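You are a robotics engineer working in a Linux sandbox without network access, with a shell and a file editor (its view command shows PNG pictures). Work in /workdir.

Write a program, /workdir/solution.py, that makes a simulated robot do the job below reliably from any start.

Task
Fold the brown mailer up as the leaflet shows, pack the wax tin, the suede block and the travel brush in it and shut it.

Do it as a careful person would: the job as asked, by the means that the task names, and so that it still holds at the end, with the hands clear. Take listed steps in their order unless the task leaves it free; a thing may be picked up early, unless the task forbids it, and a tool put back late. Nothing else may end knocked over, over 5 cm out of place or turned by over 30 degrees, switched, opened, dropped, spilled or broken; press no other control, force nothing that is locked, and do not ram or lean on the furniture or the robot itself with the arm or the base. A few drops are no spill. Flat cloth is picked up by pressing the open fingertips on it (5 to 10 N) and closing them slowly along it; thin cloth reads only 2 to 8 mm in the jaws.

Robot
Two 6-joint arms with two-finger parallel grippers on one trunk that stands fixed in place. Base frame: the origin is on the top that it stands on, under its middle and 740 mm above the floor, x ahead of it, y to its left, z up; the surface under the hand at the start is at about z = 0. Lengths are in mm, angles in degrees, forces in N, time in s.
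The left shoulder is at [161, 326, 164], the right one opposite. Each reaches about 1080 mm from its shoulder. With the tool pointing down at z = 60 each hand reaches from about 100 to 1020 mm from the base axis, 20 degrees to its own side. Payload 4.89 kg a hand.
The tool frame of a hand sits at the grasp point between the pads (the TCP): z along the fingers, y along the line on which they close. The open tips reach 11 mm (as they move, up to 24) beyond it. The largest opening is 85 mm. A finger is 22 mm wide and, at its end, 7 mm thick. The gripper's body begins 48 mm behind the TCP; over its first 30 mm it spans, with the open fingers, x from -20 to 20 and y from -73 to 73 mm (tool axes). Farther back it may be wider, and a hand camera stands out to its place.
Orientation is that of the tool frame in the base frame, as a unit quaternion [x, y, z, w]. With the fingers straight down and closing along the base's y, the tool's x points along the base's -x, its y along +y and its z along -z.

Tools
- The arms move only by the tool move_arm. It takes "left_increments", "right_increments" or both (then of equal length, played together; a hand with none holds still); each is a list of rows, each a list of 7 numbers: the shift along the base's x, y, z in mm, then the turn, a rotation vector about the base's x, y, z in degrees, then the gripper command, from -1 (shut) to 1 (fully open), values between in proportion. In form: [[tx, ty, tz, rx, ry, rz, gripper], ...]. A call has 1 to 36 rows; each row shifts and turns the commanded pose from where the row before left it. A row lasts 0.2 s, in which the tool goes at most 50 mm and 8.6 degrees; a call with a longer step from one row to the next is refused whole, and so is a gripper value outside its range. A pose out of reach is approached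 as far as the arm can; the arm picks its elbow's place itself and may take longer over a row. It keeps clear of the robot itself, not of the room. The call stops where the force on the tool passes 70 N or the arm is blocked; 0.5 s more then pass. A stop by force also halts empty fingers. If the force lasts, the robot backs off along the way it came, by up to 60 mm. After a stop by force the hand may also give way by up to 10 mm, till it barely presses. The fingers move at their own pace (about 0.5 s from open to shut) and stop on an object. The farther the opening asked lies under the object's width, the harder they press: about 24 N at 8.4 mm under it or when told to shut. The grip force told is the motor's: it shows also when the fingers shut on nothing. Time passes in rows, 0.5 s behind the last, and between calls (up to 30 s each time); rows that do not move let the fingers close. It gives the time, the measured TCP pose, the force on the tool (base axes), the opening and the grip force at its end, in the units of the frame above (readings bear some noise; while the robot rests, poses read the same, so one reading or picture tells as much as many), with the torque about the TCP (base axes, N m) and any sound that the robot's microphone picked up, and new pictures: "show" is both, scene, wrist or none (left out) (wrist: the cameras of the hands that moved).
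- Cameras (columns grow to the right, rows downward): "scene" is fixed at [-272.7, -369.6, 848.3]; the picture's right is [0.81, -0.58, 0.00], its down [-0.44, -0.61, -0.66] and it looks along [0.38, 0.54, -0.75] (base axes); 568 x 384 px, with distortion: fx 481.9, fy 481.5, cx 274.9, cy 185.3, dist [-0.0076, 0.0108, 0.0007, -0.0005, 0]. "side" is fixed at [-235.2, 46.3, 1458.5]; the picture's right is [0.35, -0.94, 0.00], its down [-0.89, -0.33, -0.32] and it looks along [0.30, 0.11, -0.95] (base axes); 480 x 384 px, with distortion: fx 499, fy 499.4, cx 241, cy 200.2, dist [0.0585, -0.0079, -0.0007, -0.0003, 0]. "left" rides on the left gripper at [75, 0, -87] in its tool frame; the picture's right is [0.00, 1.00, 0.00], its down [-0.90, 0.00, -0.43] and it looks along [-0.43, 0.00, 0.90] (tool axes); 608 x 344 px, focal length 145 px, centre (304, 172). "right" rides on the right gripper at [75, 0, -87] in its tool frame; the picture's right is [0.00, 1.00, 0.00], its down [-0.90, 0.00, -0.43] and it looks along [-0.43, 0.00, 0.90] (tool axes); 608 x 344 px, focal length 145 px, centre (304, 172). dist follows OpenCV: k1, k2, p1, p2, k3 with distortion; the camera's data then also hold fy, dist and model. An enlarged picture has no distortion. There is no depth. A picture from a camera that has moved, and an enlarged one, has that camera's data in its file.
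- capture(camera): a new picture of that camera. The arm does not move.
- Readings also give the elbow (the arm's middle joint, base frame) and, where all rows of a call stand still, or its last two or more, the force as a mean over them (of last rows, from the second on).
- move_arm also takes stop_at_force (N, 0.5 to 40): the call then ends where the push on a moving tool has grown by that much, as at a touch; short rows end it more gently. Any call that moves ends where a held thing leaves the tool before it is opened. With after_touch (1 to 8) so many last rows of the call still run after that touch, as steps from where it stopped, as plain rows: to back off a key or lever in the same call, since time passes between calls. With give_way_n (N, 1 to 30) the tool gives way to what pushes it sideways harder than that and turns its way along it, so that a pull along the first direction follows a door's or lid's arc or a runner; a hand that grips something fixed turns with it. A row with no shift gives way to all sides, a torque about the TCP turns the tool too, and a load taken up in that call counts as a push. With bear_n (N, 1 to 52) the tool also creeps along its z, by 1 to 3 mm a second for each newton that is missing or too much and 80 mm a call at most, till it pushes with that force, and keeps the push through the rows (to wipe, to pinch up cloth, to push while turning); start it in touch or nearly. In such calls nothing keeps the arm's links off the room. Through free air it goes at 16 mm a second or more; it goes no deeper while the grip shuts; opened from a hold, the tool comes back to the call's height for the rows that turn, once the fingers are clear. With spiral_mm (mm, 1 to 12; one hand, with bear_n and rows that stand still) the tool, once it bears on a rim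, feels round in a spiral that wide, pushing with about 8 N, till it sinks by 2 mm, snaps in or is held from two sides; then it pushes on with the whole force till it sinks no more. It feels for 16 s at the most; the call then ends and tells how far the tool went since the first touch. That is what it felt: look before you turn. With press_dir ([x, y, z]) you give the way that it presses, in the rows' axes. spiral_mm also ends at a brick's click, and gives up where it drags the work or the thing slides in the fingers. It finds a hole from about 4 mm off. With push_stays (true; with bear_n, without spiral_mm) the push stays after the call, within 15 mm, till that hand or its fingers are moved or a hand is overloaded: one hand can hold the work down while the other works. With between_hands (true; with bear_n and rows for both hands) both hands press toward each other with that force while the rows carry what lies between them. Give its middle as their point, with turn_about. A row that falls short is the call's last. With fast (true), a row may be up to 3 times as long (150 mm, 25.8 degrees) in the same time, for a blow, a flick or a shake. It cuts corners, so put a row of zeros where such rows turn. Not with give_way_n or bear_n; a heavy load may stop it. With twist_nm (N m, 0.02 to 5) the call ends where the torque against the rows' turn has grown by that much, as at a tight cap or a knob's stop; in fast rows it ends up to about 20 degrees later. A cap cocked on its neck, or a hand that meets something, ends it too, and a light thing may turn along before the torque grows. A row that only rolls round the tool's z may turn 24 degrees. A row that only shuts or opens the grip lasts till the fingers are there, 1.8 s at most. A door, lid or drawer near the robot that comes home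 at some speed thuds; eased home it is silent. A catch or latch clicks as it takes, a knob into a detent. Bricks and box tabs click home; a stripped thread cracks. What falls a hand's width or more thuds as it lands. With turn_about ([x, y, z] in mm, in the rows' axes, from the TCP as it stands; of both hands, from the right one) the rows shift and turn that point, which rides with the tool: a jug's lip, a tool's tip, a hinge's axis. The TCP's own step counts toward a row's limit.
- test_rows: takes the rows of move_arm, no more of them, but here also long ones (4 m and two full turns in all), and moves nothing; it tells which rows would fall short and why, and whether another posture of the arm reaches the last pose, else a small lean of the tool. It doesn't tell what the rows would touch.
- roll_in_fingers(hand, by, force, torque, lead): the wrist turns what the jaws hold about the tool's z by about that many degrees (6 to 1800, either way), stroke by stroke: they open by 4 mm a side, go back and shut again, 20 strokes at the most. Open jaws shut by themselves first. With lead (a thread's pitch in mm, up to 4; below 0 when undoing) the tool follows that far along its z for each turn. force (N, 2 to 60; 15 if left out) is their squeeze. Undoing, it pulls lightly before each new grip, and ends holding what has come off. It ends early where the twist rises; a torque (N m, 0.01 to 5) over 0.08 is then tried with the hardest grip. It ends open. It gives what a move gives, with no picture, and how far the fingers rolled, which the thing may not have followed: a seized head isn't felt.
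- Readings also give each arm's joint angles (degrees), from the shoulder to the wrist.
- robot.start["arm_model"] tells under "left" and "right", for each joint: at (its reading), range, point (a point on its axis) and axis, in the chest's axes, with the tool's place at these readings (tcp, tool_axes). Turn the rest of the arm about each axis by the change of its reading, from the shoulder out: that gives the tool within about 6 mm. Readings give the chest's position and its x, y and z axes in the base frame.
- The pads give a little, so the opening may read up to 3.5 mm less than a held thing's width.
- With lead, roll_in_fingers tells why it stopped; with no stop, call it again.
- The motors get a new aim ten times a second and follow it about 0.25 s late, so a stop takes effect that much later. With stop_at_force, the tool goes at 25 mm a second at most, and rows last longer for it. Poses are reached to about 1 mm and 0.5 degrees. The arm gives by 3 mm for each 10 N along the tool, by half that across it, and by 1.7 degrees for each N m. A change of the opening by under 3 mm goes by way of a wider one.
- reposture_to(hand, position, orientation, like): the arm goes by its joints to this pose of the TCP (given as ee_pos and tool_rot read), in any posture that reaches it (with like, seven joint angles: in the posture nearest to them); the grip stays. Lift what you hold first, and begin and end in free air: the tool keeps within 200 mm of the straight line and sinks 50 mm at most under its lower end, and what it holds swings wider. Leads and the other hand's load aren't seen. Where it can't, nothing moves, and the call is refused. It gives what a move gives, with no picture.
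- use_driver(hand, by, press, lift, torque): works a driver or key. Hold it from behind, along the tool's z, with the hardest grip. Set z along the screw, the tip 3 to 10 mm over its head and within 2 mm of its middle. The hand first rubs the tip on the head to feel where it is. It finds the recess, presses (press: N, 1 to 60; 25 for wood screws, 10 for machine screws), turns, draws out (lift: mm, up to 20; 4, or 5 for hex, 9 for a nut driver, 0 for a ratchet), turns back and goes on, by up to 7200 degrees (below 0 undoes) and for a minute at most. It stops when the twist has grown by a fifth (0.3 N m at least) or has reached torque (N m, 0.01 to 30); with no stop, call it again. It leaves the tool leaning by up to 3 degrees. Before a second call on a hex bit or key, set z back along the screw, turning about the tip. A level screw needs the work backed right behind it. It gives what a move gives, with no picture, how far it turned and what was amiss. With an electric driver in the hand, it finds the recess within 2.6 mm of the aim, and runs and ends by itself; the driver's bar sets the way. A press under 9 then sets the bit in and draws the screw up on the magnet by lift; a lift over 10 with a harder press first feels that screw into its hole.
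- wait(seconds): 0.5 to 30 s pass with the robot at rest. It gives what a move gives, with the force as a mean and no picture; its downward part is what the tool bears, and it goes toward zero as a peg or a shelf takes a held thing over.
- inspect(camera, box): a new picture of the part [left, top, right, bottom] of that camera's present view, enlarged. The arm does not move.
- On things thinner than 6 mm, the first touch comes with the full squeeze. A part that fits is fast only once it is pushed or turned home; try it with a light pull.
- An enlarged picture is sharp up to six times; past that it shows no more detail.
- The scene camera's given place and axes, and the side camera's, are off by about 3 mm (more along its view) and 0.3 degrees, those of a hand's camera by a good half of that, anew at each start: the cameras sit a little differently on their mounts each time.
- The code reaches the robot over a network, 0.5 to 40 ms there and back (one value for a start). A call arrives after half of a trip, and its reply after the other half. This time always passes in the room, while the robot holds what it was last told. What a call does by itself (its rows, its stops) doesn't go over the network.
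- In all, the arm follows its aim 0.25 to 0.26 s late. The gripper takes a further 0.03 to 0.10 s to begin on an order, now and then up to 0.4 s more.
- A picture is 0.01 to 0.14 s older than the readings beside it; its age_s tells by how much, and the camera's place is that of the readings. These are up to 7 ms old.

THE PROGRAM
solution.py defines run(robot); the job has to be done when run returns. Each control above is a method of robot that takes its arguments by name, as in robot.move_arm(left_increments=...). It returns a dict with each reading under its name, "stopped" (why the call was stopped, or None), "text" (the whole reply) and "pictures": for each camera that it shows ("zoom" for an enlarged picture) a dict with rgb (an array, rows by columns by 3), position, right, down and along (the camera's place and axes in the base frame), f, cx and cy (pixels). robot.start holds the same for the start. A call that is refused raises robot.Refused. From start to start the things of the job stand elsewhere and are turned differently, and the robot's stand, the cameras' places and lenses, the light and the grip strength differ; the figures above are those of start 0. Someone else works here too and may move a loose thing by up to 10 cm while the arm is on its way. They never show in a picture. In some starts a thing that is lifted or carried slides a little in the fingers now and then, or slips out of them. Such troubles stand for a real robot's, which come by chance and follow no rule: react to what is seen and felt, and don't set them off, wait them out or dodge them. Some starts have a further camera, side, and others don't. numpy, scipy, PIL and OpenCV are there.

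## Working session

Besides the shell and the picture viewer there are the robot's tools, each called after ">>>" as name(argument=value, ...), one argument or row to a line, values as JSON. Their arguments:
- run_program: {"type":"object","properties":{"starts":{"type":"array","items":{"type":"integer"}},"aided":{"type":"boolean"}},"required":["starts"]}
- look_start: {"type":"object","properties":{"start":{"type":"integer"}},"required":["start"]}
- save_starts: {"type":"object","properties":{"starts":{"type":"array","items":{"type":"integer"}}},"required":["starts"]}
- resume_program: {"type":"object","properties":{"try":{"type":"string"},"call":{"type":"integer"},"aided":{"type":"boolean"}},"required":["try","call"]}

Start 0 reads:
time: 0.0
left_ee_pos: [419.6, 609.8, 336.7]
left_tool_rot: [0.0, 1.0, 0.0, 0.0]
left_ft_force: [0.5, 0.3, 0.6]
left_wrist_torque: [0.01, -0.01, -0.01]
left_opening: 85.2
left_finger_force: 0.0
left_joint angles: [-47.1, -14.8, 0.0, 104.3, 89.5, 90.0, -47.1]
left_elbow: [-9.0, 335.1, 573.9]
right_ee_pos: [385.4, 49.0, 317.0]
right_tool_rot: [0.0, 1.0, 0.0, 0.0]
right_ft_force: [-0.4, 0.7, 0.4]
right_wrist_torque: [0.02, -0.01, -0.04]
right_opening: 85.3
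right_finger_force: 0.0
right_joint angles: [41.7, 8.6, 0.0, 85.1, 93.7, 90.0, 41.7]
right_elbow: [101.0, -371.7, 581.9]
chest position: [0.1, 0.2, 163.9]
chest axes: [[1.0, -0.0002, 0.0], [0.0002, 1.0, 0.0], [0.0, 0.0, 1.0]]
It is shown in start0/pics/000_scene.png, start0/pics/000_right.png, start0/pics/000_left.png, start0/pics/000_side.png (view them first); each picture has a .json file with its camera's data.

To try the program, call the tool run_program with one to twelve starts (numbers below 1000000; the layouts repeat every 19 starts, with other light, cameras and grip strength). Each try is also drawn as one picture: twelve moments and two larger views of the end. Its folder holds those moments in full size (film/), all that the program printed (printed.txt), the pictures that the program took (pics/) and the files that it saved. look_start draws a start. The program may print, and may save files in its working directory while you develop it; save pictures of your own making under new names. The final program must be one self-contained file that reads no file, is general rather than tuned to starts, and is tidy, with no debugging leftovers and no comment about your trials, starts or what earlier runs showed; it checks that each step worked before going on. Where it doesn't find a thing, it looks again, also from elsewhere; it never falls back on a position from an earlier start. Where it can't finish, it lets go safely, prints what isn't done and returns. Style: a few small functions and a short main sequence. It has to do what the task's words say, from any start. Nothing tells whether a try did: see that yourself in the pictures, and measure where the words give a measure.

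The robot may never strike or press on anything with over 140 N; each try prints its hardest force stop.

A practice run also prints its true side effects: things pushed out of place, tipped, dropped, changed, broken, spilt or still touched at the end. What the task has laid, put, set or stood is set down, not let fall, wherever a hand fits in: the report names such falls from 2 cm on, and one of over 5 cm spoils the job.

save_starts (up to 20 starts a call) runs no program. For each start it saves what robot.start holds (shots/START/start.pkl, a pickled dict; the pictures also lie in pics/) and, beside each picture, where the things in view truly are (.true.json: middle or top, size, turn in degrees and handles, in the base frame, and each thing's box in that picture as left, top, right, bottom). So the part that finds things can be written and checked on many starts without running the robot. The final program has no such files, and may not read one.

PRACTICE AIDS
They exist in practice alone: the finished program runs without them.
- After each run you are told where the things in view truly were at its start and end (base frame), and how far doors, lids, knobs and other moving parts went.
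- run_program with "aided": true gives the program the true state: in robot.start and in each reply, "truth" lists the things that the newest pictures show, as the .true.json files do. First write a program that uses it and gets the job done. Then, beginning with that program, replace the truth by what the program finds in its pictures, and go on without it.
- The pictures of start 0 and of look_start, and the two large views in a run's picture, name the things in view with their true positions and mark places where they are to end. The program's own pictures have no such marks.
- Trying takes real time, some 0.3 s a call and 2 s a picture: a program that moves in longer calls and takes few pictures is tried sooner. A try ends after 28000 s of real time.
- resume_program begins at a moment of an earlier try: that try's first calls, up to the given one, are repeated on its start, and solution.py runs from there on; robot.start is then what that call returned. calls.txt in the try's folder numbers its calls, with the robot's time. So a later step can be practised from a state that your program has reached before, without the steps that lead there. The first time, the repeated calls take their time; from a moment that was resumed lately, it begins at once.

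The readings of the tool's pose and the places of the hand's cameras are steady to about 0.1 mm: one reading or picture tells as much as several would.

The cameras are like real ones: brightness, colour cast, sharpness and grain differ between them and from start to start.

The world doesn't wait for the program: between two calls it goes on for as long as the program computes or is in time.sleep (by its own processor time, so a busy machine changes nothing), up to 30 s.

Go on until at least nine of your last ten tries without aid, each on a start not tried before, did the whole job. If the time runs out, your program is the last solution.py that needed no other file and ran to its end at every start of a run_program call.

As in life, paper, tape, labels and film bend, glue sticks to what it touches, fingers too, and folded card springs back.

```bash
cd /workdir; ls -laR . | head -50; cat start0/pics/*.json; nproc; free -g; python3 -V
```

```text
.:
total 16
drwxr-xr-x  4 agent agent 4096 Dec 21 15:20 .
drwxr-xr-x 22 root  root  4096 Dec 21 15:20 ..
drwxr-xr-x  2 agent agent 4096 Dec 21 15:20 pics
drwxr-xr-x  3 agent agent 4096 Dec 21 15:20 start0

./pics:
total 8
drwxr-xr-x 2 agent agent 4096 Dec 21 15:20 .
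drwxr-xr-x 4 agent agent 4096 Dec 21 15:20 ..

./start0:
total 12
drwxr-xr-x 3 agent agent 4096 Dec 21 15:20 .
drwxr-xr-x 4 agent agent 4096 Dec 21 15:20 ..
drwxr-xr-x 2 agent agent 4096 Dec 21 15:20 pics

./start0/pics:
total 1044
drwxr-xr-x 2 agent agent   4096 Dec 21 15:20 .
drwxr-xr-x 3 agent agent   4096 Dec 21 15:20 ..
-rw-r--r-- 1 agent agent    192 Jan  1  1970 000_left.json
-rw-r--r-- 1 agent agent 242490 Jan  1  1970 000_left.png
-rw-r--r-- 1 agent agent    187 Jan  1  1970 000_right.json
-rw-r--r-- 1 agent agent 263549 Jan  1  1970 000_right.png
-rw-r--r-- 1 agent agent    276 Jan  1  1970 000_scene.json
-rw-r--r-- 1 agent agent 278457 Jan  1  1970 000_scene.png
-rw-r--r-- 1 agent agent    276 Jan  1  1970 000_side.json
-rw-r--r-- 1 agent agent 253200 Jan  1  1970 000_side.png
{"position": [343.9, 610.3, 423.1], "right": [-0.0013, 1.0, 0.0015], "down": [0.9021, 0.0006, 0.4316], "along": [0.4316, 0.0019, -0.9021], "f": 145.4, "cx": 304.0, "cy": 172.0, "age_s": 0.031}{"position": [311.2, 49.6, 404.4], "right": [-0.0008, 1.0, 0.0016], "down": [0.902, -0.0, 0.4317], "along": [0.4317, 0.0018, -0.902], "f": 145.4, "cx": 304.0, "cy": 172.0, "age_s": 0.035}{"position": [-272.7, -369.6, 848.3], "right": [0.8145, -0.5801, 0.0], "down": [-0.4354, -0.6113, -0.6608], "along": [0.3834, 0.5383, -0.7505], "f": 481.9, "cx": 274.9, "cy": 185.3, "fy": 481.5, "dist": [-0.0076, 0.0108, 0.0007, -0.0005, 0], "model": "radial", "age_s": 0.044}{"position": [-235.2, 46.3, 1458.5], "right": [0.3454, -0.9385, 0.0], "down": [-0.8884, -0.3269, -0.3224], "along": [0.3026, 0.1113, -0.9466], "f": 499.0, "cx": 241.0, "cy": 200.2, "fy": 499.4, "dist": [0.0585, -0.0079, -0.0007, -0.0003, 0], "model": "radial", "age_s": 0.044}2
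               total        used        free      shared  buff/cache   available
Mem:               3           0           3           0           0           3
Swap:              0           0           0
Python 3.13.15
```

View /workdir/start0/pics/000_scene.png

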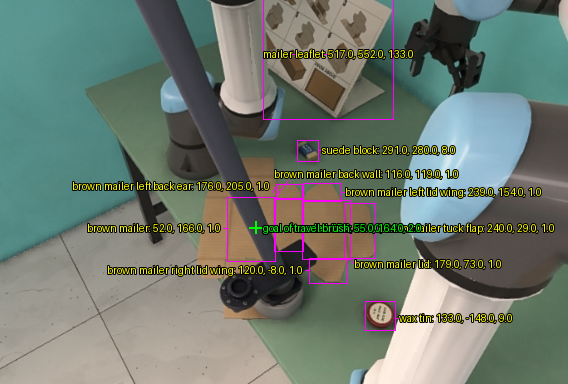

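View /workdir/start0/pics/000_side.png

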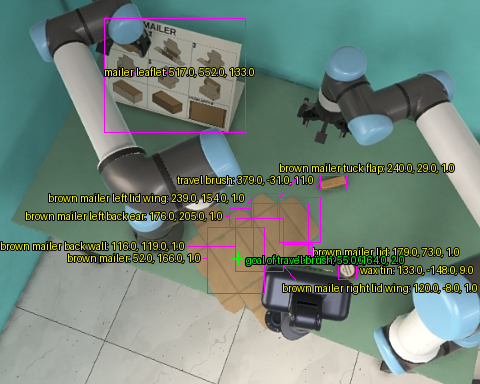

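View /workdir/start0/pics/000_left.png

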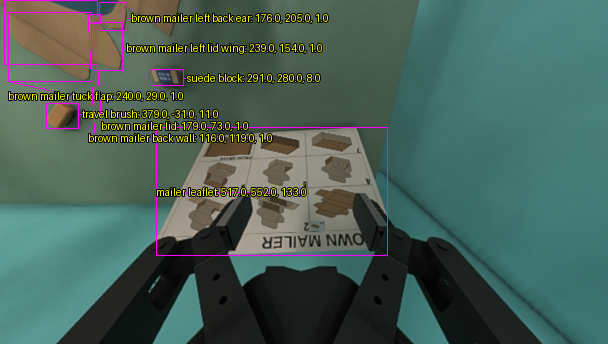

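View /workdir/start0/pics/000_right.png

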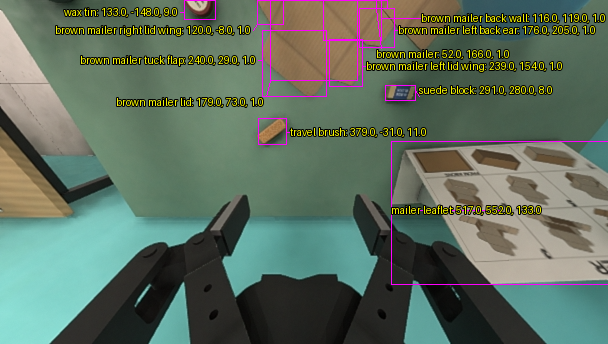

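>>> save_starts(
  starts=[0,1,2,3,4,5,6,7,8,9,10,11,12,13,14,15,16,17,18],
)

```text
shots/0: start.pkl, pics/000_scene.true.json, pics/000_right.true.json, pics/000_left.true.json, pics/000_side.true.json
shots/1: start.pkl, pics/000_scene.true.json, pics/000_right.true.json, pics/000_left.true.json, pics/000_side.true.json
shots/2: start.pkl, pics/000_scene.true.json, pics/000_right.true.json, pics/000_left.true.json, pics/000_side.true.json
shots/3: start.pkl, pics/000_scene.true.json, pics/000_right.true.json, pics/000_left.true.json, pics/000_side.true.json
shots/4: start.pkl, pics/000_scene.true.json, pics/000_right.true.json, pics/000_left.true.json, pics/000_side.true.json
shots/5: start.pkl, pics/000_scene.true.json, pics/000_right.true.json, pics/000_left.true.json, pics/000_side.true.json
shots/6: start.pkl, pics/000_scene.true.json, pics/000_right.true.json, pics/000_left.true.json, pics/000_side.true.json
shots/7: start.pkl, pics/000_scene.true.json, pics/000_right.true.json, pics/000_left.true.json, pics/000_side.true.json
shots/8: start.pkl, pics/000_scene.true.json, pics/000_right.true.json, pics/000_left.true.json, pics/000_side.true.json
shots/9: start.pkl, pics/000_scene.true.json, pics/000_right.true.json, pics/000_left.true.json, pics/000_side.true.json
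shots/10: start.pkl, pics/000_scene.true.json, pics/000_right.true.json, pics/000_left.true.json, pics/000_side.true.json
shots/11: start.pkl, pics/000_scene.true.json, pics/000_right.true.json, pics/000_left.true.json, pics/000_side.true.json
shots/12: start.pkl, pics/000_scene.true.json, pics/000_right.true.json, pics/000_left.true.json, pics/000_side.true.json
shots/13: start.pkl, pics/000_scene.true.json, pics/000_right.true.json, pics/000_left.true.json, pics/000_side.true.json
shots/14: start.pkl, pics/000_scene.true.json, pics/000_right.true.json, pics/000_left.true.json, pics/000_side.true.json
shots/15: start.pkl, pics/000_scene.true.json, pics/000_right.true.json, pics/000_left.true.json, pics/000_side.true.json
shots/16: start.pkl, pics/000_scene.true.json, pics/000_right.true.json, pics/000_left.true.json, pics/000_side.true.json
shots/17: start.pkl, pics/000_scene.true.json, pics/000_right.true.json, pics/000_left.true.json, pics/000_side.true.json
shots/18: start.pkl, pics/000_scene.true.json, pics/000_right.true.json, pics/000_left.true.json, pics/000_side.true.json
```

```bash
cd /workdir; ls shots/0 shots/0/pics shots/1/pics; cat shots/0/pics/000_side.true.json; echo; python3 -c "
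import pickle
s=pickle.load(open('shots/0/start.pkl','rb'))
for k,v in s.items():
    if k=='pictures':
        for c,p in v.items(): print(c,{a:(b if a!='rgb' else b.shape) for a,b in p.items()})
    else: print(k,v)
"; pip list 2>/dev/null
```

```text
shots/0:
pics
start.pkl

shots/0/pics:
000_left.json
000_left.png
000_left.true.json
000_right.json
000_right.png
000_right.true.json
000_scene.json
000_scene.png
000_scene.true.json
000_side.json
000_side.png
000_side.true.json

shots/1/pics:
000_left.json
000_left.png
000_left.true.json
000_right.json
000_right.png
000_right.true.json
000_scene.json
000_scene.png
000_scene.true.json
000_side.json
000_side.png
000_side.true.json
{"time_s": 0.0, "things": [{"name": "brown mailer", "centre": [52.0, 166.0, 1.0], "size": [171.0, 97.0, 2.0], "yaw": -126.0, "tilt": 0, "foot_top_z": [0.0, 2.0], "box": [207, 227, 264, 293]}, {"name": "wax tin", "centre": [133.0, -148.0, 9.0], "size": [52.0, 52.0, 17.0], "yaw": -144.0, "tilt": 0, "foot_top_z": [0.0, 17.0], "box": [338, 261, 356, 279]}, {"name": "brown mailer inside", "top": [55.0, 164.0, 2.0], "size": [132.0, 71.0], "yaw": -126.0}, {"name": "suede block", "centre": [291.0, 280.0, 8.0], "size": [58.0, 27.0, 16.0], "yaw": -93.0, "tilt": 0, "foot_top_z": [0.0, 16.0]}, {"name": "travel brush", "centre": [379.0, -31.0, 11.0], "size": [80.0, 28.0, 22.0], "yaw": 124.0, "tilt": 0, "foot_top_z": [0.0, 22.0], "box": [320, 175, 346, 189]}, {"name": "mailer leaflet", "centre": [517.0, 552.0, 133.0], "size": [420.0, 193.0, 265.0], "yaw": -87.0, "tilt": 0, "foot_top_z": [0.0, 265.0], "box": [104, 18, 245, 132]}, {"name": "brown mailer tuck flap", "centre": [240.0, 29.0, 1.0], "handles": [[256.0, 17.0, 1.0]], "moves": "turns", "axis": [-0.59, -0.81, 0.0], "pivot": [217.0, 45.0, 1.0], "now": -0.0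, "shut_open": [90.0, 0.0], "box": [279, 197, 320, 242]}, {"name": "brown mailer left lid wing", "centre": [239.0, 154.0, 1.0], "handles": [[260.0, 167.0, 1.0]], "moves": "turns", "axis": [0.81, -0.59, 0.0], "pivot": [224.0, 136.0, 1.0], "now": 0.0, "shut_open": [90.0, 0.0], "box": [251, 193, 277, 218]}, {"name": "brown mailer lid", "centre": [179.0, 73.0, 1.0], "moves": "turns", "axis": [-0.59, -0.81, 0.0], "pivot": [141.0, 101.0, 1.0], "now": -0.0, "shut_open": [90.0, 0.0], "box": [253, 203, 308, 261]}, {"name": "brown mailer left back ear", "centre": [176.0, 205.0, 1.0], "handles": [[182.0, 219.0, 1.0]], "moves": "turns", "axis": [0.81, -0.59, 0.0], "pivot": [166.0, 186.0, 1.0], "now": 0.0, "shut_open": [90.0, 0.0], "box": [229, 208, 251, 227]}, {"name": "brown mailer right lid wing", "centre": [120.0, -8.0, 1.0], "handles": [[114.0, -32.0, 1.0]], "moves": "turns", "axis": [-0.81, 0.59, 0.0], "pivot": [133.0, 11.0, 1.0], "now": 0.0, "shut_open": [90.0, 0.0], "box": [283, 244, 312, 265]}, {"name": "brown mailer back wall", "centre": [116.0, 119.0, 1.0], "moves": "turns", "axis": [-0.59, -0.81, 0.0], "pivot": [91.0, 138.0, 1.0], "now": -0.0, "shut_open": [90.0, 0.0], "box": [235, 218, 283, 271]}]}
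stopped None
text time: 0.0
left_ee_pos: [419.6, 609.8, 336.7]
left_tool_rot: [0.0, 1.0, 0.0, 0.0]
left_ft_force: [0.5, 0.3, 0.6]
left_wrist_torque: [0.01, -0.01, -0.01]
left_opening: 85.2
left_finger_force: 0.0
left_joint angles: [-47.1, -14.8, 0.0, 104.3, 89.5, 90.0, -47.1]
left_elbow: [-9.0, 335.1, 573.9]
right_ee_pos: [385.4, 49.0, 317.0]
right_tool_rot: [0.0, 1.0, 0.0, 0.0]
right_ft_force: [-0.4, 0.7, 0.4]
right_wrist_torque: [0.02, -0.01, -0.04]
right_opening: 85.3
right_finger_force: 0.0
right_joint angles: [41.7, 8.6, 0.0, 85.1, 93.7, 90.0, 41.7]
right_elbow: [101.0, -371.7, 581.9]
chest position: [0.1, 0.2, 163.9]
chest axes: [[1.0, -0.0002, 0.0], [0.0002, 1.0, 0.0], [0.0, 0.0, 1.0]]
time 0.0
left_ee_pos [419.6, 609.8, 336.7]
left_tool_rot [0.0, 1.0, 0.0, 0.0]
left_ft_force [0.5, 0.3, 0.6]
left_wrist_torque [0.01, -0.01, -0.01]
left_opening 85.2
left_finger_force 0.0
left_joint angles [-47.1, -14.8, 0.0, 104.3, 89.5, 90.0, -47.1]
left_elbow [-9.0, 335.1, 573.9]
right_ee_pos [385.4, 49.0, 317.0]
right_tool_rot [0.0, 1.0, 0.0, 0.0]
right_ft_force [-0.4, 0.7, 0.4]
right_wrist_torque [0.02, -0.01, -0.04]
right_opening 85.3
right_finger_force 0.0
right_joint angles [41.7, 8.6, 0.0, 85.1, 93.7, 90.0, 41.7]
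right_elbow [101.0, -371.7, 581.9]
chest position [0.1, 0.2, 163.9]
chest axes [[1.0, -0.0002, 0.0], [0.0002, 1.0, 0.0], [0.0, 0.0, 1.0]]
scene {'position': array([-272.7, -369.6,  848.3]), 'right': array([ 0.8145, -0.5801,  0.    ]), 'down': array([-0.4354, -0.6113, -0.6608]), 'along': array([ 0.3834,  0.5383, -0.7505]), 'f': 481.9, 'cx': 274.9, 'cy': 185.3, 'fy': 481.5, 'dist': array([-0.0076,  0.0108,  0.0007, -0.0005,  0.    ]), 'model': 'radial', 'age_s': 0.044, 'rgb': (384, 568, 3)}
right {'position': array([311.2,  49.6, 404.4]), 'right': array([-8.0e-04,  1.0e+00,  1.6e-03]), 'down': array([ 0.902 , -0.    ,  0.4317]), 'along': array([ 0.4317,  0.0018, -0.902 ]), 'f': 145.4, 'cx': 304.0, 'cy': 172.0, 'age_s': 0.035, 'rgb': (344, 608, 3)}
left {'position': array([343.9, 610.3, 423.1]), 'right': array([-0.0013,  1.    ,  0.0015]), 'down': array([9.021e-01, 6.000e-04, 4.316e-01]), 'along': array([ 0.4316,  0.0019, -0.9021]), 'f': 145.4, 'cx': 304.0, 'cy': 172.0, 'age_s': 0.031, 'rgb': (344, 608, 3)}
side {'position': array([-235.2,   46.3, 1458.5]), 'right': array([ 0.3454, -0.9385,  0.    ]), 'down': array([-0.8884, -0.3269, -0.3224]), 'along': array([ 0.3026,  0.1113, -0.9466]), 'f': 499.0, 'cx': 241.0, 'cy': 200.2, 'fy': 499.4, 'dist': array([ 0.0585, -0.0079, -0.0007, -0.0003,  0.    ]), 'model': 'radial', 'age_s': 0.044, 'rgb': (384, 480, 3)}
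arm_model {'left': {'at': [-47.09, -14.8, 0.0, 104.27, 89.5, 89.99, -47.09], 'range': [[-170.0, 170.0], [-95.0, 112.0], [0.0, 0.0], [2.0, 164.0], [-66.0, 273.0], [-170.0, 170.0], [-175.0, 175.0]], 'point': [[60.0, 420.0, 0.0], [161.1, 326.0, 0.0], [161.1, 326.0, 0.0], [-8.8, 335.7, 410.9], [258.1, 622.8, 414.6], [351.1, 536.3, 414.6], [419.2, 609.6, 314.7]], 'axis': [[0.0, 0.0, -1.0], [-0.7324, 0.6808, 0.0], [0.0, 0.0, 0.0], [-0.7324, 0.6808, 0.0], [0.7324, -0.6808, 0.0], [0.6808, 0.7324, 0.0007], [-0.0007, -0.0004, 1.0]], 'slides': [False, False, False, False, False, False, False], 'tcp': [419.3, 609.7, 172.6], 'tool_axes': [[-1.0, 0.0001, -0.0007], [0.0001, 1.0, 0.0004], [0.0007, 0.0004, -1.0]]}, 'right': {'at': [41.66, 8.6, 0.0, 85.09, 93.73, 89.99, 41.69], 'range': [[-170.0, 170.0], [-95.0, 112.0], [0.0, 0.0], [2.0, 164.0], [-66.0, 273.0], [-170.0, 170.0], [-175.0, 175.0]], 'point': [[60.0, -420.0, 0.0], [-31.7, -316.9, 0.0], [-31.7, -316.9, 0.0], [102.8, -372.5, 420.3], [395.1, -112.5, 395.0], [310.6, -17.6, 395.0], [385.4, 48.9, 295.1]], 'axis': [[0.0, 0.0, 1.0], [-0.6648, 0.7471, 0.0], [0.0, 0.0, 0.0], [-0.6648, 0.7471, 0.0], [0.6648, -0.7471, 0.0], [-0.7471, -0.6648, -0.0007], [0.0004, 0.0006, -1.0]], 'slides': [False, False, False, False, False, False, False], 'tcp': [385.4, 49.0, 153.0], 'tool_axes': [[-1.0, 0.0004, -0.0004], [0.0004, 1.0, 0.0006], [0.0004, 0.0006, -1.0]]}}
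```

```bash
cd /workdir; python3 -c "
import json,glob,pickle
for i in range(19):
    th={}
    for f in glob.glob(f'shots/{i}/pics/*.true.json'):
        for t in json.load(open(f))['things']: th[t['name']]=t
    s=pickle.load(open(f'shots/{i}/start.pkl','rb'))
    print(i,list(s['pictures']),s['left_ee_pos'],s['right_ee_pos'],s['chest position'], s['pictures']['scene']['position'])
    for n,t in th.items():
        if 'size' in t: print('    ',n,t.get('centre',t.get('top')),t['size'],t['yaw'])
    print('    ',[n for n,t in th.items() if 'size' not in t])
"; python3 -c "import cv2,scipy,numpy,PIL;print(cv2.__version__,scipy.__version__,numpy.__version__)"; python3 -c "import matplotlib"; python3 -c "import mujoco"
```

```text
0 ['scene', 'right', 'left', 'side'] [419.6, 609.8, 336.7] [385.4, 49.0, 317.0] [0.1, 0.2, 163.9] [-272.7 -369.6  848.3]
     brown mailer [52.0, 166.0, 1.0] [171.0, 97.0, 2.0] -126.0
     wax tin [133.0, -148.0, 9.0] [52.0, 52.0, 17.0] -144.0
     brown mailer inside [55.0, 164.0, 2.0] [132.0, 71.0] -126.0
     suede block [291.0, 280.0, 8.0] [58.0, 27.0, 16.0] -93.0
     travel brush [379.0, -31.0, 11.0] [80.0, 28.0, 22.0] 124.0
     mailer leaflet [517.0, 552.0, 133.0] [420.0, 193.0, 265.0] -87.0
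     ['brown mailer tuck flap', 'brown mailer left lid wing', 'brown mailer lid', 'brown mailer left back ear', 'brown mailer right lid wing', 'brown mailer back wall']
1 ['scene', 'right', 'left', 'side'] [550.7, 107.5, 301.3] [618.8, -337.0, 295.8] [-0.0, 0.0, 164.0] [ 361.1 -826.7  659.5]
     brown mailer [132.0, 63.0, 1.0] [171.0, 97.0, 2.0] -86.0
     wax tin [81.0, -286.0, 9.0] [52.0, 52.0, 17.0] -180.0
     brown mailer inside [136.0, 63.0, 2.0] [132.0, 71.0] -86.0
     suede block [24.0, 269.0, 8.0] [58.0, 27.0, 16.0] 140.0
     travel brush [289.0, -278.0, 11.0] [80.0, 28.0, 22.0] 122.0
     mailer leaflet [493.0, 354.0, 133.0] [420.0, 193.0, 265.0] -77.0
     ['brown mailer tuck flap', 'brown mailer lid', 'brown mailer left lid wing', 'brown mailer right lid wing']
2 ['scene', 'right', 'left', 'side'] [558.4, 52.3, 334.4] [505.8, -476.1, 240.6] [-0.1, -0.1, 164.1] [-605.3 -631.  1163.4]
     brown mailer [178.0, -49.0, 1.0] [171.0, 97.0, 2.0] -85.0
     wax tin [40.0, -263.0, 9.0] [52.0, 52.0, 17.0] -80.0
     brown mailer inside [182.0, -48.0, 2.0] [132.0, 71.0] -85.0
     suede block [199.0, 252.0, 8.0] [58.0, 27.0, 16.0] -19.0
     travel brush [308.0, -275.0, 11.0] [80.0, 28.0, 22.0] 135.0
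     ['brown mailer tuck flap', 'brown mailer left lid wing', 'brown mailer lid', 'brown mailer right lid wing']
3 ['scene', 'right', 'left', 'side'] [549.1, 115.7, 306.8] [644.6, -481.7, 245.5] [-0.0, -0.1, 164.1] [ 433.6  737.1 1033.9]
     brown mailer [203.0, 14.0, 1.0] [171.0, 97.0, 2.0] -86.0
     wax tin [69.0, -250.0, 9.0] [52.0, 52.0, 17.0] -54.0
     brown mailer inside [207.0, 14.0, 2.0] [132.0, 71.0] -86.0
     suede block [81.0, 182.0, 8.0] [58.0, 27.0, 16.0] 167.0
     travel brush [217.0, -138.0, 13.0] [80.0, 28.0, 22.0] 168.0
     mailer leaflet [514.0, 441.0, 133.0] [420.0, 193.0, 265.0] -81.0
     ['brown mailer tuck flap', 'brown mailer left lid wing', 'brown mailer lid', 'brown mailer right lid wing', 'brown mailer left back ear', 'brown mailer back wall', 'brown mailer right back ear']
4 ['scene', 'right', 'left', 'side'] [633.7, 402.0, 231.8] [590.0, -132.1, 252.4] [0.0, -0.3, 164.0] [-106.2   -6.7  836.9]
     brown mailer [142.0, 94.0, 1.0] [171.0, 97.0, 2.0] -98.0
     wax tin [285.0, -159.0, 9.0] [52.0, 52.0, 17.0] -108.0
     brown mailer inside [146.0, 93.0, 2.0] [132.0, 71.0] -98.0
     suede block [294.0, 257.0, 8.0] [58.0, 27.0, 16.0] -54.0
     travel brush [129.0, -193.0, 11.0] [80.0, 28.0, 22.0] 142.0
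     mailer leaflet [487.0, 505.0, 133.0] [420.0, 193.0, 265.0] -84.0
     ['brown mailer tuck flap', 'brown mailer right lid wing', 'brown mailer lid']
5 ['scene', 'right', 'left', 'side'] [406.5, 441.3, 322.9] [388.5, 10.7, 338.6] [0.1, 0.1, 164.0] [  93.6 -392.3  893.3]
     brown mailer [108.0, 169.0, 1.0] [171.0, 97.0, 2.0] -99.0
     wax tin [139.0, -119.0, 9.0] [52.0, 52.0, 17.0] 87.0
     brown mailer inside [112.0, 168.0, 2.0] [132.0, 71.0] -99.0
     suede block [280.0, 325.0, 8.0] [58.0, 27.0, 16.0] 92.0
     travel brush [302.0, -36.0, 11.0] [80.0, 28.0, 22.0] -74.0
     mailer leaflet [477.0, 597.0, 133.0] [420.0, 193.0, 265.0] -73.0
     ['brown mailer tuck flap', 'brown mailer right lid wing', 'brown mailer lid', 'brown mailer left lid wing', 'brown mailer right back ear', 'brown mailer back wall', 'brown mailer left back ear', 'brown mailer left inner wall', 'brown mailer left wall top']
6 ['scene', 'right', 'left', 'side'] [545.8, 130.4, 280.3] [502.2, -355.6, 335.0] [-0.1, 0.0, 164.0] [-98.6  -3.  842.6]
     brown mailer [163.0, -5.0, 1.0] [171.0, 97.0, 2.0] -83.0
     wax tin [376.0, -193.0, 9.0] [52.0, 52.0, 17.0] -117.0
     brown mailer inside [167.0, -5.0, 2.0] [132.0, 71.0] -83.0
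     suede block [61.0, 273.0, 8.0] [58.0, 27.0, 16.0] -143.0
     travel brush [38.0, -258.0, 11.0] [80.0, 28.0, 22.0] -72.0
     mailer leaflet [452.0, 511.0, 133.0] [420.0, 193.0, 265.0] -88.0
     ['brown mailer tuck flap', 'brown mailer left lid wing', 'brown mailer lid', 'brown mailer right lid wing', 'brown mailer left back ear', 'brown mailer back wall']
7 ['scene', 'right', 'left', 'side'] [598.7, 372.4, 246.2] [544.0, -136.5, 256.4] [0.0, 0.3, 163.9] [-370.2 -284.   823. ]
     brown mailer [145.0, 49.0, 1.0] [171.0, 97.0, 2.0] -99.0
     wax tin [158.0, -215.0, 9.0] [52.0, 52.0, 17.0] 175.0
     brown mailer inside [149.0, 48.0, 2.0] [132.0, 71.0] -99.0
     suede block [83.0, 279.0, 8.0] [58.0, 27.0, 16.0] 0.0
     travel brush [4.0, -167.0, 11.0] [80.0, 28.0, 22.0] 9.0
     mailer leaflet [500.0, 378.0, 133.0] [420.0, 193.0, 265.0] -103.0
     ['brown mailer tuck flap', 'brown mailer right lid wing', 'brown mailer lid', 'brown mailer left lid wing', 'brown mailer right back ear', 'brown mailer back wall']
8 ['scene', 'right', 'left', 'side'] [474.6, -18.5, 244.1] [459.4, -560.6, 259.9] [-0.1, -0.0, 164.1] [ -14.3  -20.5 1150.4]
     brown mailer [98.0, -184.0, 1.0] [171.0, 97.0, 2.0] -65.0
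     wax tin [194.0, -340.0, 11.0] [52.0, 52.0, 17.0] -7.0
     brown mailer inside [101.0, -182.0, 2.0] [132.0, 71.0] -65.0
     suede block [241.0, 96.0, 8.0] [58.0, 27.0, 16.0] 160.0
     travel brush [357.0, -335.0, 11.0] [80.0, 28.0, 22.0] 175.0
     mailer leaflet [521.0, 217.0, 133.0] [420.0, 193.0, 265.0] -77.0
     ['brown mailer tuck flap', 'brown mailer lid', 'brown mailer right lid wing', 'brown mailer left lid wing', 'brown mailer back wall', 'brown mailer right back ear', 'brown mailer left back ear', 'brown mailer right inner wall']
9 ['scene', 'right', 'left', 'side'] [637.0, 77.1, 239.4] [452.4, -331.8, 311.9] [-0.0, 0.1, 164.0] [ 522.4 -984.2  825.4]
     brown mailer [154.0, -21.0, 1.0] [171.0, 97.0, 2.0] -60.0
     wax tin [171.0, -174.0, 11.0] [52.0, 52.0, 17.0] 70.0
     brown mailer inside [157.0, -19.0, 2.0] [132.0, 71.0] -60.0
     suede block [160.0, 335.0, 8.0] [58.0, 27.0, 16.0] -14.0
     travel brush [172.0, -293.0, 11.0] [80.0, 28.0, 22.0] 63.0
     mailer leaflet [487.0, 422.0, 133.0] [420.0, 193.0, 265.0] -104.0
     ['brown mailer tuck flap', 'brown mailer right lid wing', 'brown mailer right inner wall', 'brown mailer lid', 'brown mailer right wall top', 'brown mailer right back ear', 'brown mailer right outer wall']
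10 ['scene', 'right', 'left', 'side'] [574.8, 297.3, 244.3] [546.4, -126.8, 297.6] [0.1, -0.1, 164.0] [ 363.  -379.2  979.5]
     brown mailer [200.0, 42.0, 1.0] [171.0, 97.0, 2.0] -90.0
     wax tin [120.0, -162.0, 9.0] [52.0, 52.0, 17.0] -101.0
     brown mailer inside [204.0, 42.0, 2.0] [132.0, 71.0] -90.0
     suede block [181.0, 374.0, 8.0] [58.0, 27.0, 16.0] 127.0
     travel brush [28.0, -180.0, 11.0] [80.0, 28.0, 22.0] -127.0
     mailer leaflet [475.0, 472.0, 133.0] [420.0, 193.0, 265.0] -90.0
     ['brown mailer right lid wing', 'brown mailer tuck flap', 'brown mailer left lid wing', 'brown mailer lid', 'brown mailer right back ear', 'brown mailer left back ear', 'brown mailer back wall']
11 ['scene', 'right', 'left', 'side'] [559.8, 34.5, 251.6] [632.8, -451.9, 245.2] [0.1, -0.0, 163.9] [528.6 685.2 775.1]
     brown mailer [222.0, -91.0, 1.0] [171.0, 97.0, 2.0] 87.0
     wax tin [122.0, 287.0, 9.0] [52.0, 52.0, 17.0] 106.0
     brown mailer inside [218.0, -90.0, 2.0] [132.0, 71.0] 87.0
     suede block [248.0, -439.0, 8.0] [58.0, 27.0, 16.0] 70.0
     travel brush [22.0, 124.0, 11.0] [80.0, 28.0, 22.0] 173.0
     ['brown mailer right front ear', 'brown mailer front wall', 'brown mailer right wall top', 'brown mailer right outer wall', 'brown mailer right inner wall', 'brown mailer left front ear']
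12 ['scene', 'right', 'left', 'side'] [575.7, 274.3, 274.0] [566.3, -268.8, 264.4] [0.0, 0.1, 164.0] [-299.4 -368.   905.8]
     brown mailer [184.0, 44.0, 1.0] [171.0, 97.0, 2.0] -92.0
     wax tin [62.0, -213.0, 9.0] [52.0, 52.0, 17.0] 104.0
     brown mailer inside [188.0, 43.0, 2.0] [132.0, 71.0] -92.0
     suede block [199.0, 245.0, 10.0] [58.0, 27.0, 16.0] 164.0
     travel brush [187.0, -145.0, 13.0] [80.0, 28.0, 22.0] 49.0
     mailer leaflet [445.0, 458.0, 133.0] [420.0, 193.0, 265.0] -94.0
     ['brown mailer left lid wing', 'brown mailer tuck flap', 'brown mailer right lid wing', 'brown mailer lid', 'brown mailer left back ear']
13 ['scene', 'right', 'left', 'side'] [560.2, -29.8, 316.7] [459.3, -493.5, 333.2] [0.0, -0.2, 163.9] [554.6 802.1 747.6]
     brown mailer [153.0, -58.0, 1.0] [171.0, 97.0, 2.0] -120.0
     wax tin [310.0, -226.0, 11.0] [52.0, 52.0, 17.0] 14.0
     brown mailer inside [156.0, -60.0, 2.0] [132.0, 71.0] -120.0
     suede block [115.0, 152.0, 8.0] [58.0, 27.0, 16.0] -87.0
     travel brush [112.0, -213.0, 13.0] [80.0, 28.0, 22.0] 33.0
     ['brown mailer left lid wing', 'brown mailer tuck flap', 'brown mailer left back ear', 'brown mailer lid']
14 ['scene', 'right', 'left', 'side'] [334.0, 725.2, 244.6] [474.9, -7.1, 285.5] [0.0, -0.1, 164.0] [-310.   663.8 1094.6]
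     brown mailer [154.0, -6.0, 1.0] [171.0, 97.0, 2.0] 109.0
     wax tin [117.0, 281.0, 9.0] [52.0, 52.0, 17.0] -142.0
     brown mailer inside [150.0, -7.0, 2.0] [132.0, 71.0] 109.0
     suede block [189.0, -296.0, 8.0] [58.0, 27.0, 16.0] 42.0
     travel brush [212.0, 389.0, 11.0] [80.0, 28.0, 22.0] 12.0
     ['brown mailer left front ear', 'brown mailer front wall', 'brown mailer left outer wall', 'brown mailer right front ear', 'brown mailer left wall top', 'brown mailer left inner wall']
15 ['scene', 'right', 'left', 'side'] [469.8, -68.3, 275.6] [438.1, -545.0, 279.0] [-0.1, 0.1, 164.0] [-154.   394.1  865.8]
     brown mailer [102.0, -136.0, 1.0] [171.0, 97.0, 2.0] 89.0
     wax tin [225.0, 109.0, 9.0] [52.0, 52.0, 17.0] -31.0
     brown mailer inside [98.0, -136.0, 2.0] [132.0, 71.0] 89.0
     suede block [264.0, -401.0, 8.0] [58.0, 27.0, 16.0] -141.0
     travel brush [34.0, 151.0, 11.0] [80.0, 28.0, 22.0] -175.0
     ['brown mailer right front ear', 'brown mailer front wall', 'brown mailer left front ear']
16 ['scene', 'right', 'left', 'side'] [471.2, -58.9, 259.9] [438.9, -545.5, 273.9] [-0.0, 0.1, 164.0] [-108.5   -7.8  835.5]
     brown mailer [39.0, -176.0, 1.0] [171.0, 97.0, 2.0] 107.0
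     wax tin [5.0, 141.0, 9.0] [52.0, 52.0, 17.0] 75.0
     brown mailer inside [35.0, -177.0, 2.0] [132.0, 71.0] 107.0
     suede block [179.0, -364.0, 8.0] [58.0, 27.0, 16.0] -18.0
     travel brush [118.0, 247.0, 11.0] [80.0, 28.0, 22.0] -10.0
     []
17 ['scene', 'right', 'left', 'side'] [474.7, -7.8, 264.3] [450.6, -671.8, 269.9] [-0.0, -0.0, 163.8] [-145.8 -422.3 1557. ]
     brown mailer [170.0, -51.0, 1.0] [171.0, 97.0, 2.0] -98.0
     wax tin [170.0, -331.0, 9.0] [52.0, 52.0, 17.0] -122.0
     brown mailer inside [174.0, -51.0, 2.0] [132.0, 71.0] -98.0
     suede block [19.0, 195.0, 8.0] [58.0, 27.0, 16.0] 42.0
     travel brush [317.0, -308.0, 11.0] [80.0, 28.0, 22.0] 89.0
     ['brown mailer tuck flap', 'brown mailer left lid wing', 'brown mailer lid', 'brown mailer left back ear', 'brown mailer right lid wing', 'brown mailer back wall', 'brown mailer right back ear', 'brown mailer left outer wall', 'brown mailer left wall top', 'brown mailer left inner wall', 'brown mailer right outer wall']
18 ['scene', 'right', 'left', 'side'] [466.7, 311.5, 302.4] [548.2, -119.6, 286.9] [-0.1, 0.1, 163.9] [-258.1 -381.   828.3]
     brown mailer [163.0, 87.0, 1.0] [171.0, 97.0, 2.0] -98.0
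     wax tin [214.0, -307.0, 9.0] [52.0, 52.0, 17.0] 135.0
     brown mailer inside [167.0, 87.0, 2.0] [132.0, 71.0] -98.0
     suede block [220.0, 367.0, 8.0] [58.0, 27.0, 16.0] -56.0
     travel brush [356.0, -197.0, 11.0] [80.0, 28.0, 22.0] -60.0
     mailer leaflet [459.0, 447.0, 133.0] [420.0, 193.0, 265.0] -94.0
     ['brown mailer left lid wing', 'brown mailer tuck flap', 'brown mailer right lid wing', 'brown mailer left back ear', 'brown mailer lid', 'brown mailer left inner wall', 'brown mailer left wall top', 'brown mailer left outer wall', 'brown mailer right back ear', 'brown mailer back wall']
4.12.0 1.16.1 2.3.5Traceback (most recent call last):
  File "<string>", line 1, in <module>
    import matplotlib
ModuleNotFoundError: No module named 'matplotlib'
```

```bash
cd /workdir; mkdir -p v; python3 -c "
import cv2,numpy as np
for cam in ['scene','side']:
  ims=[]
  for i in range(19):
    im=cv2.imread(f'shots/{i}/pics/000_{cam}.png')
    if im is None: continue
    im=cv2.resize(im,(480,340)); cv2.putText(im,str(i),(5,25),0,0.9,(0,0,255),2); ims.append(im)
  while len(ims)%4: ims.append(ims[0]*0)
  cv2.imwrite(f'v/{cam}_all.png',np.vstack([np.hstack(ims[i:i+4]) for i in range(0,len(ims),4)]))
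"
```

```text
(no output)
```

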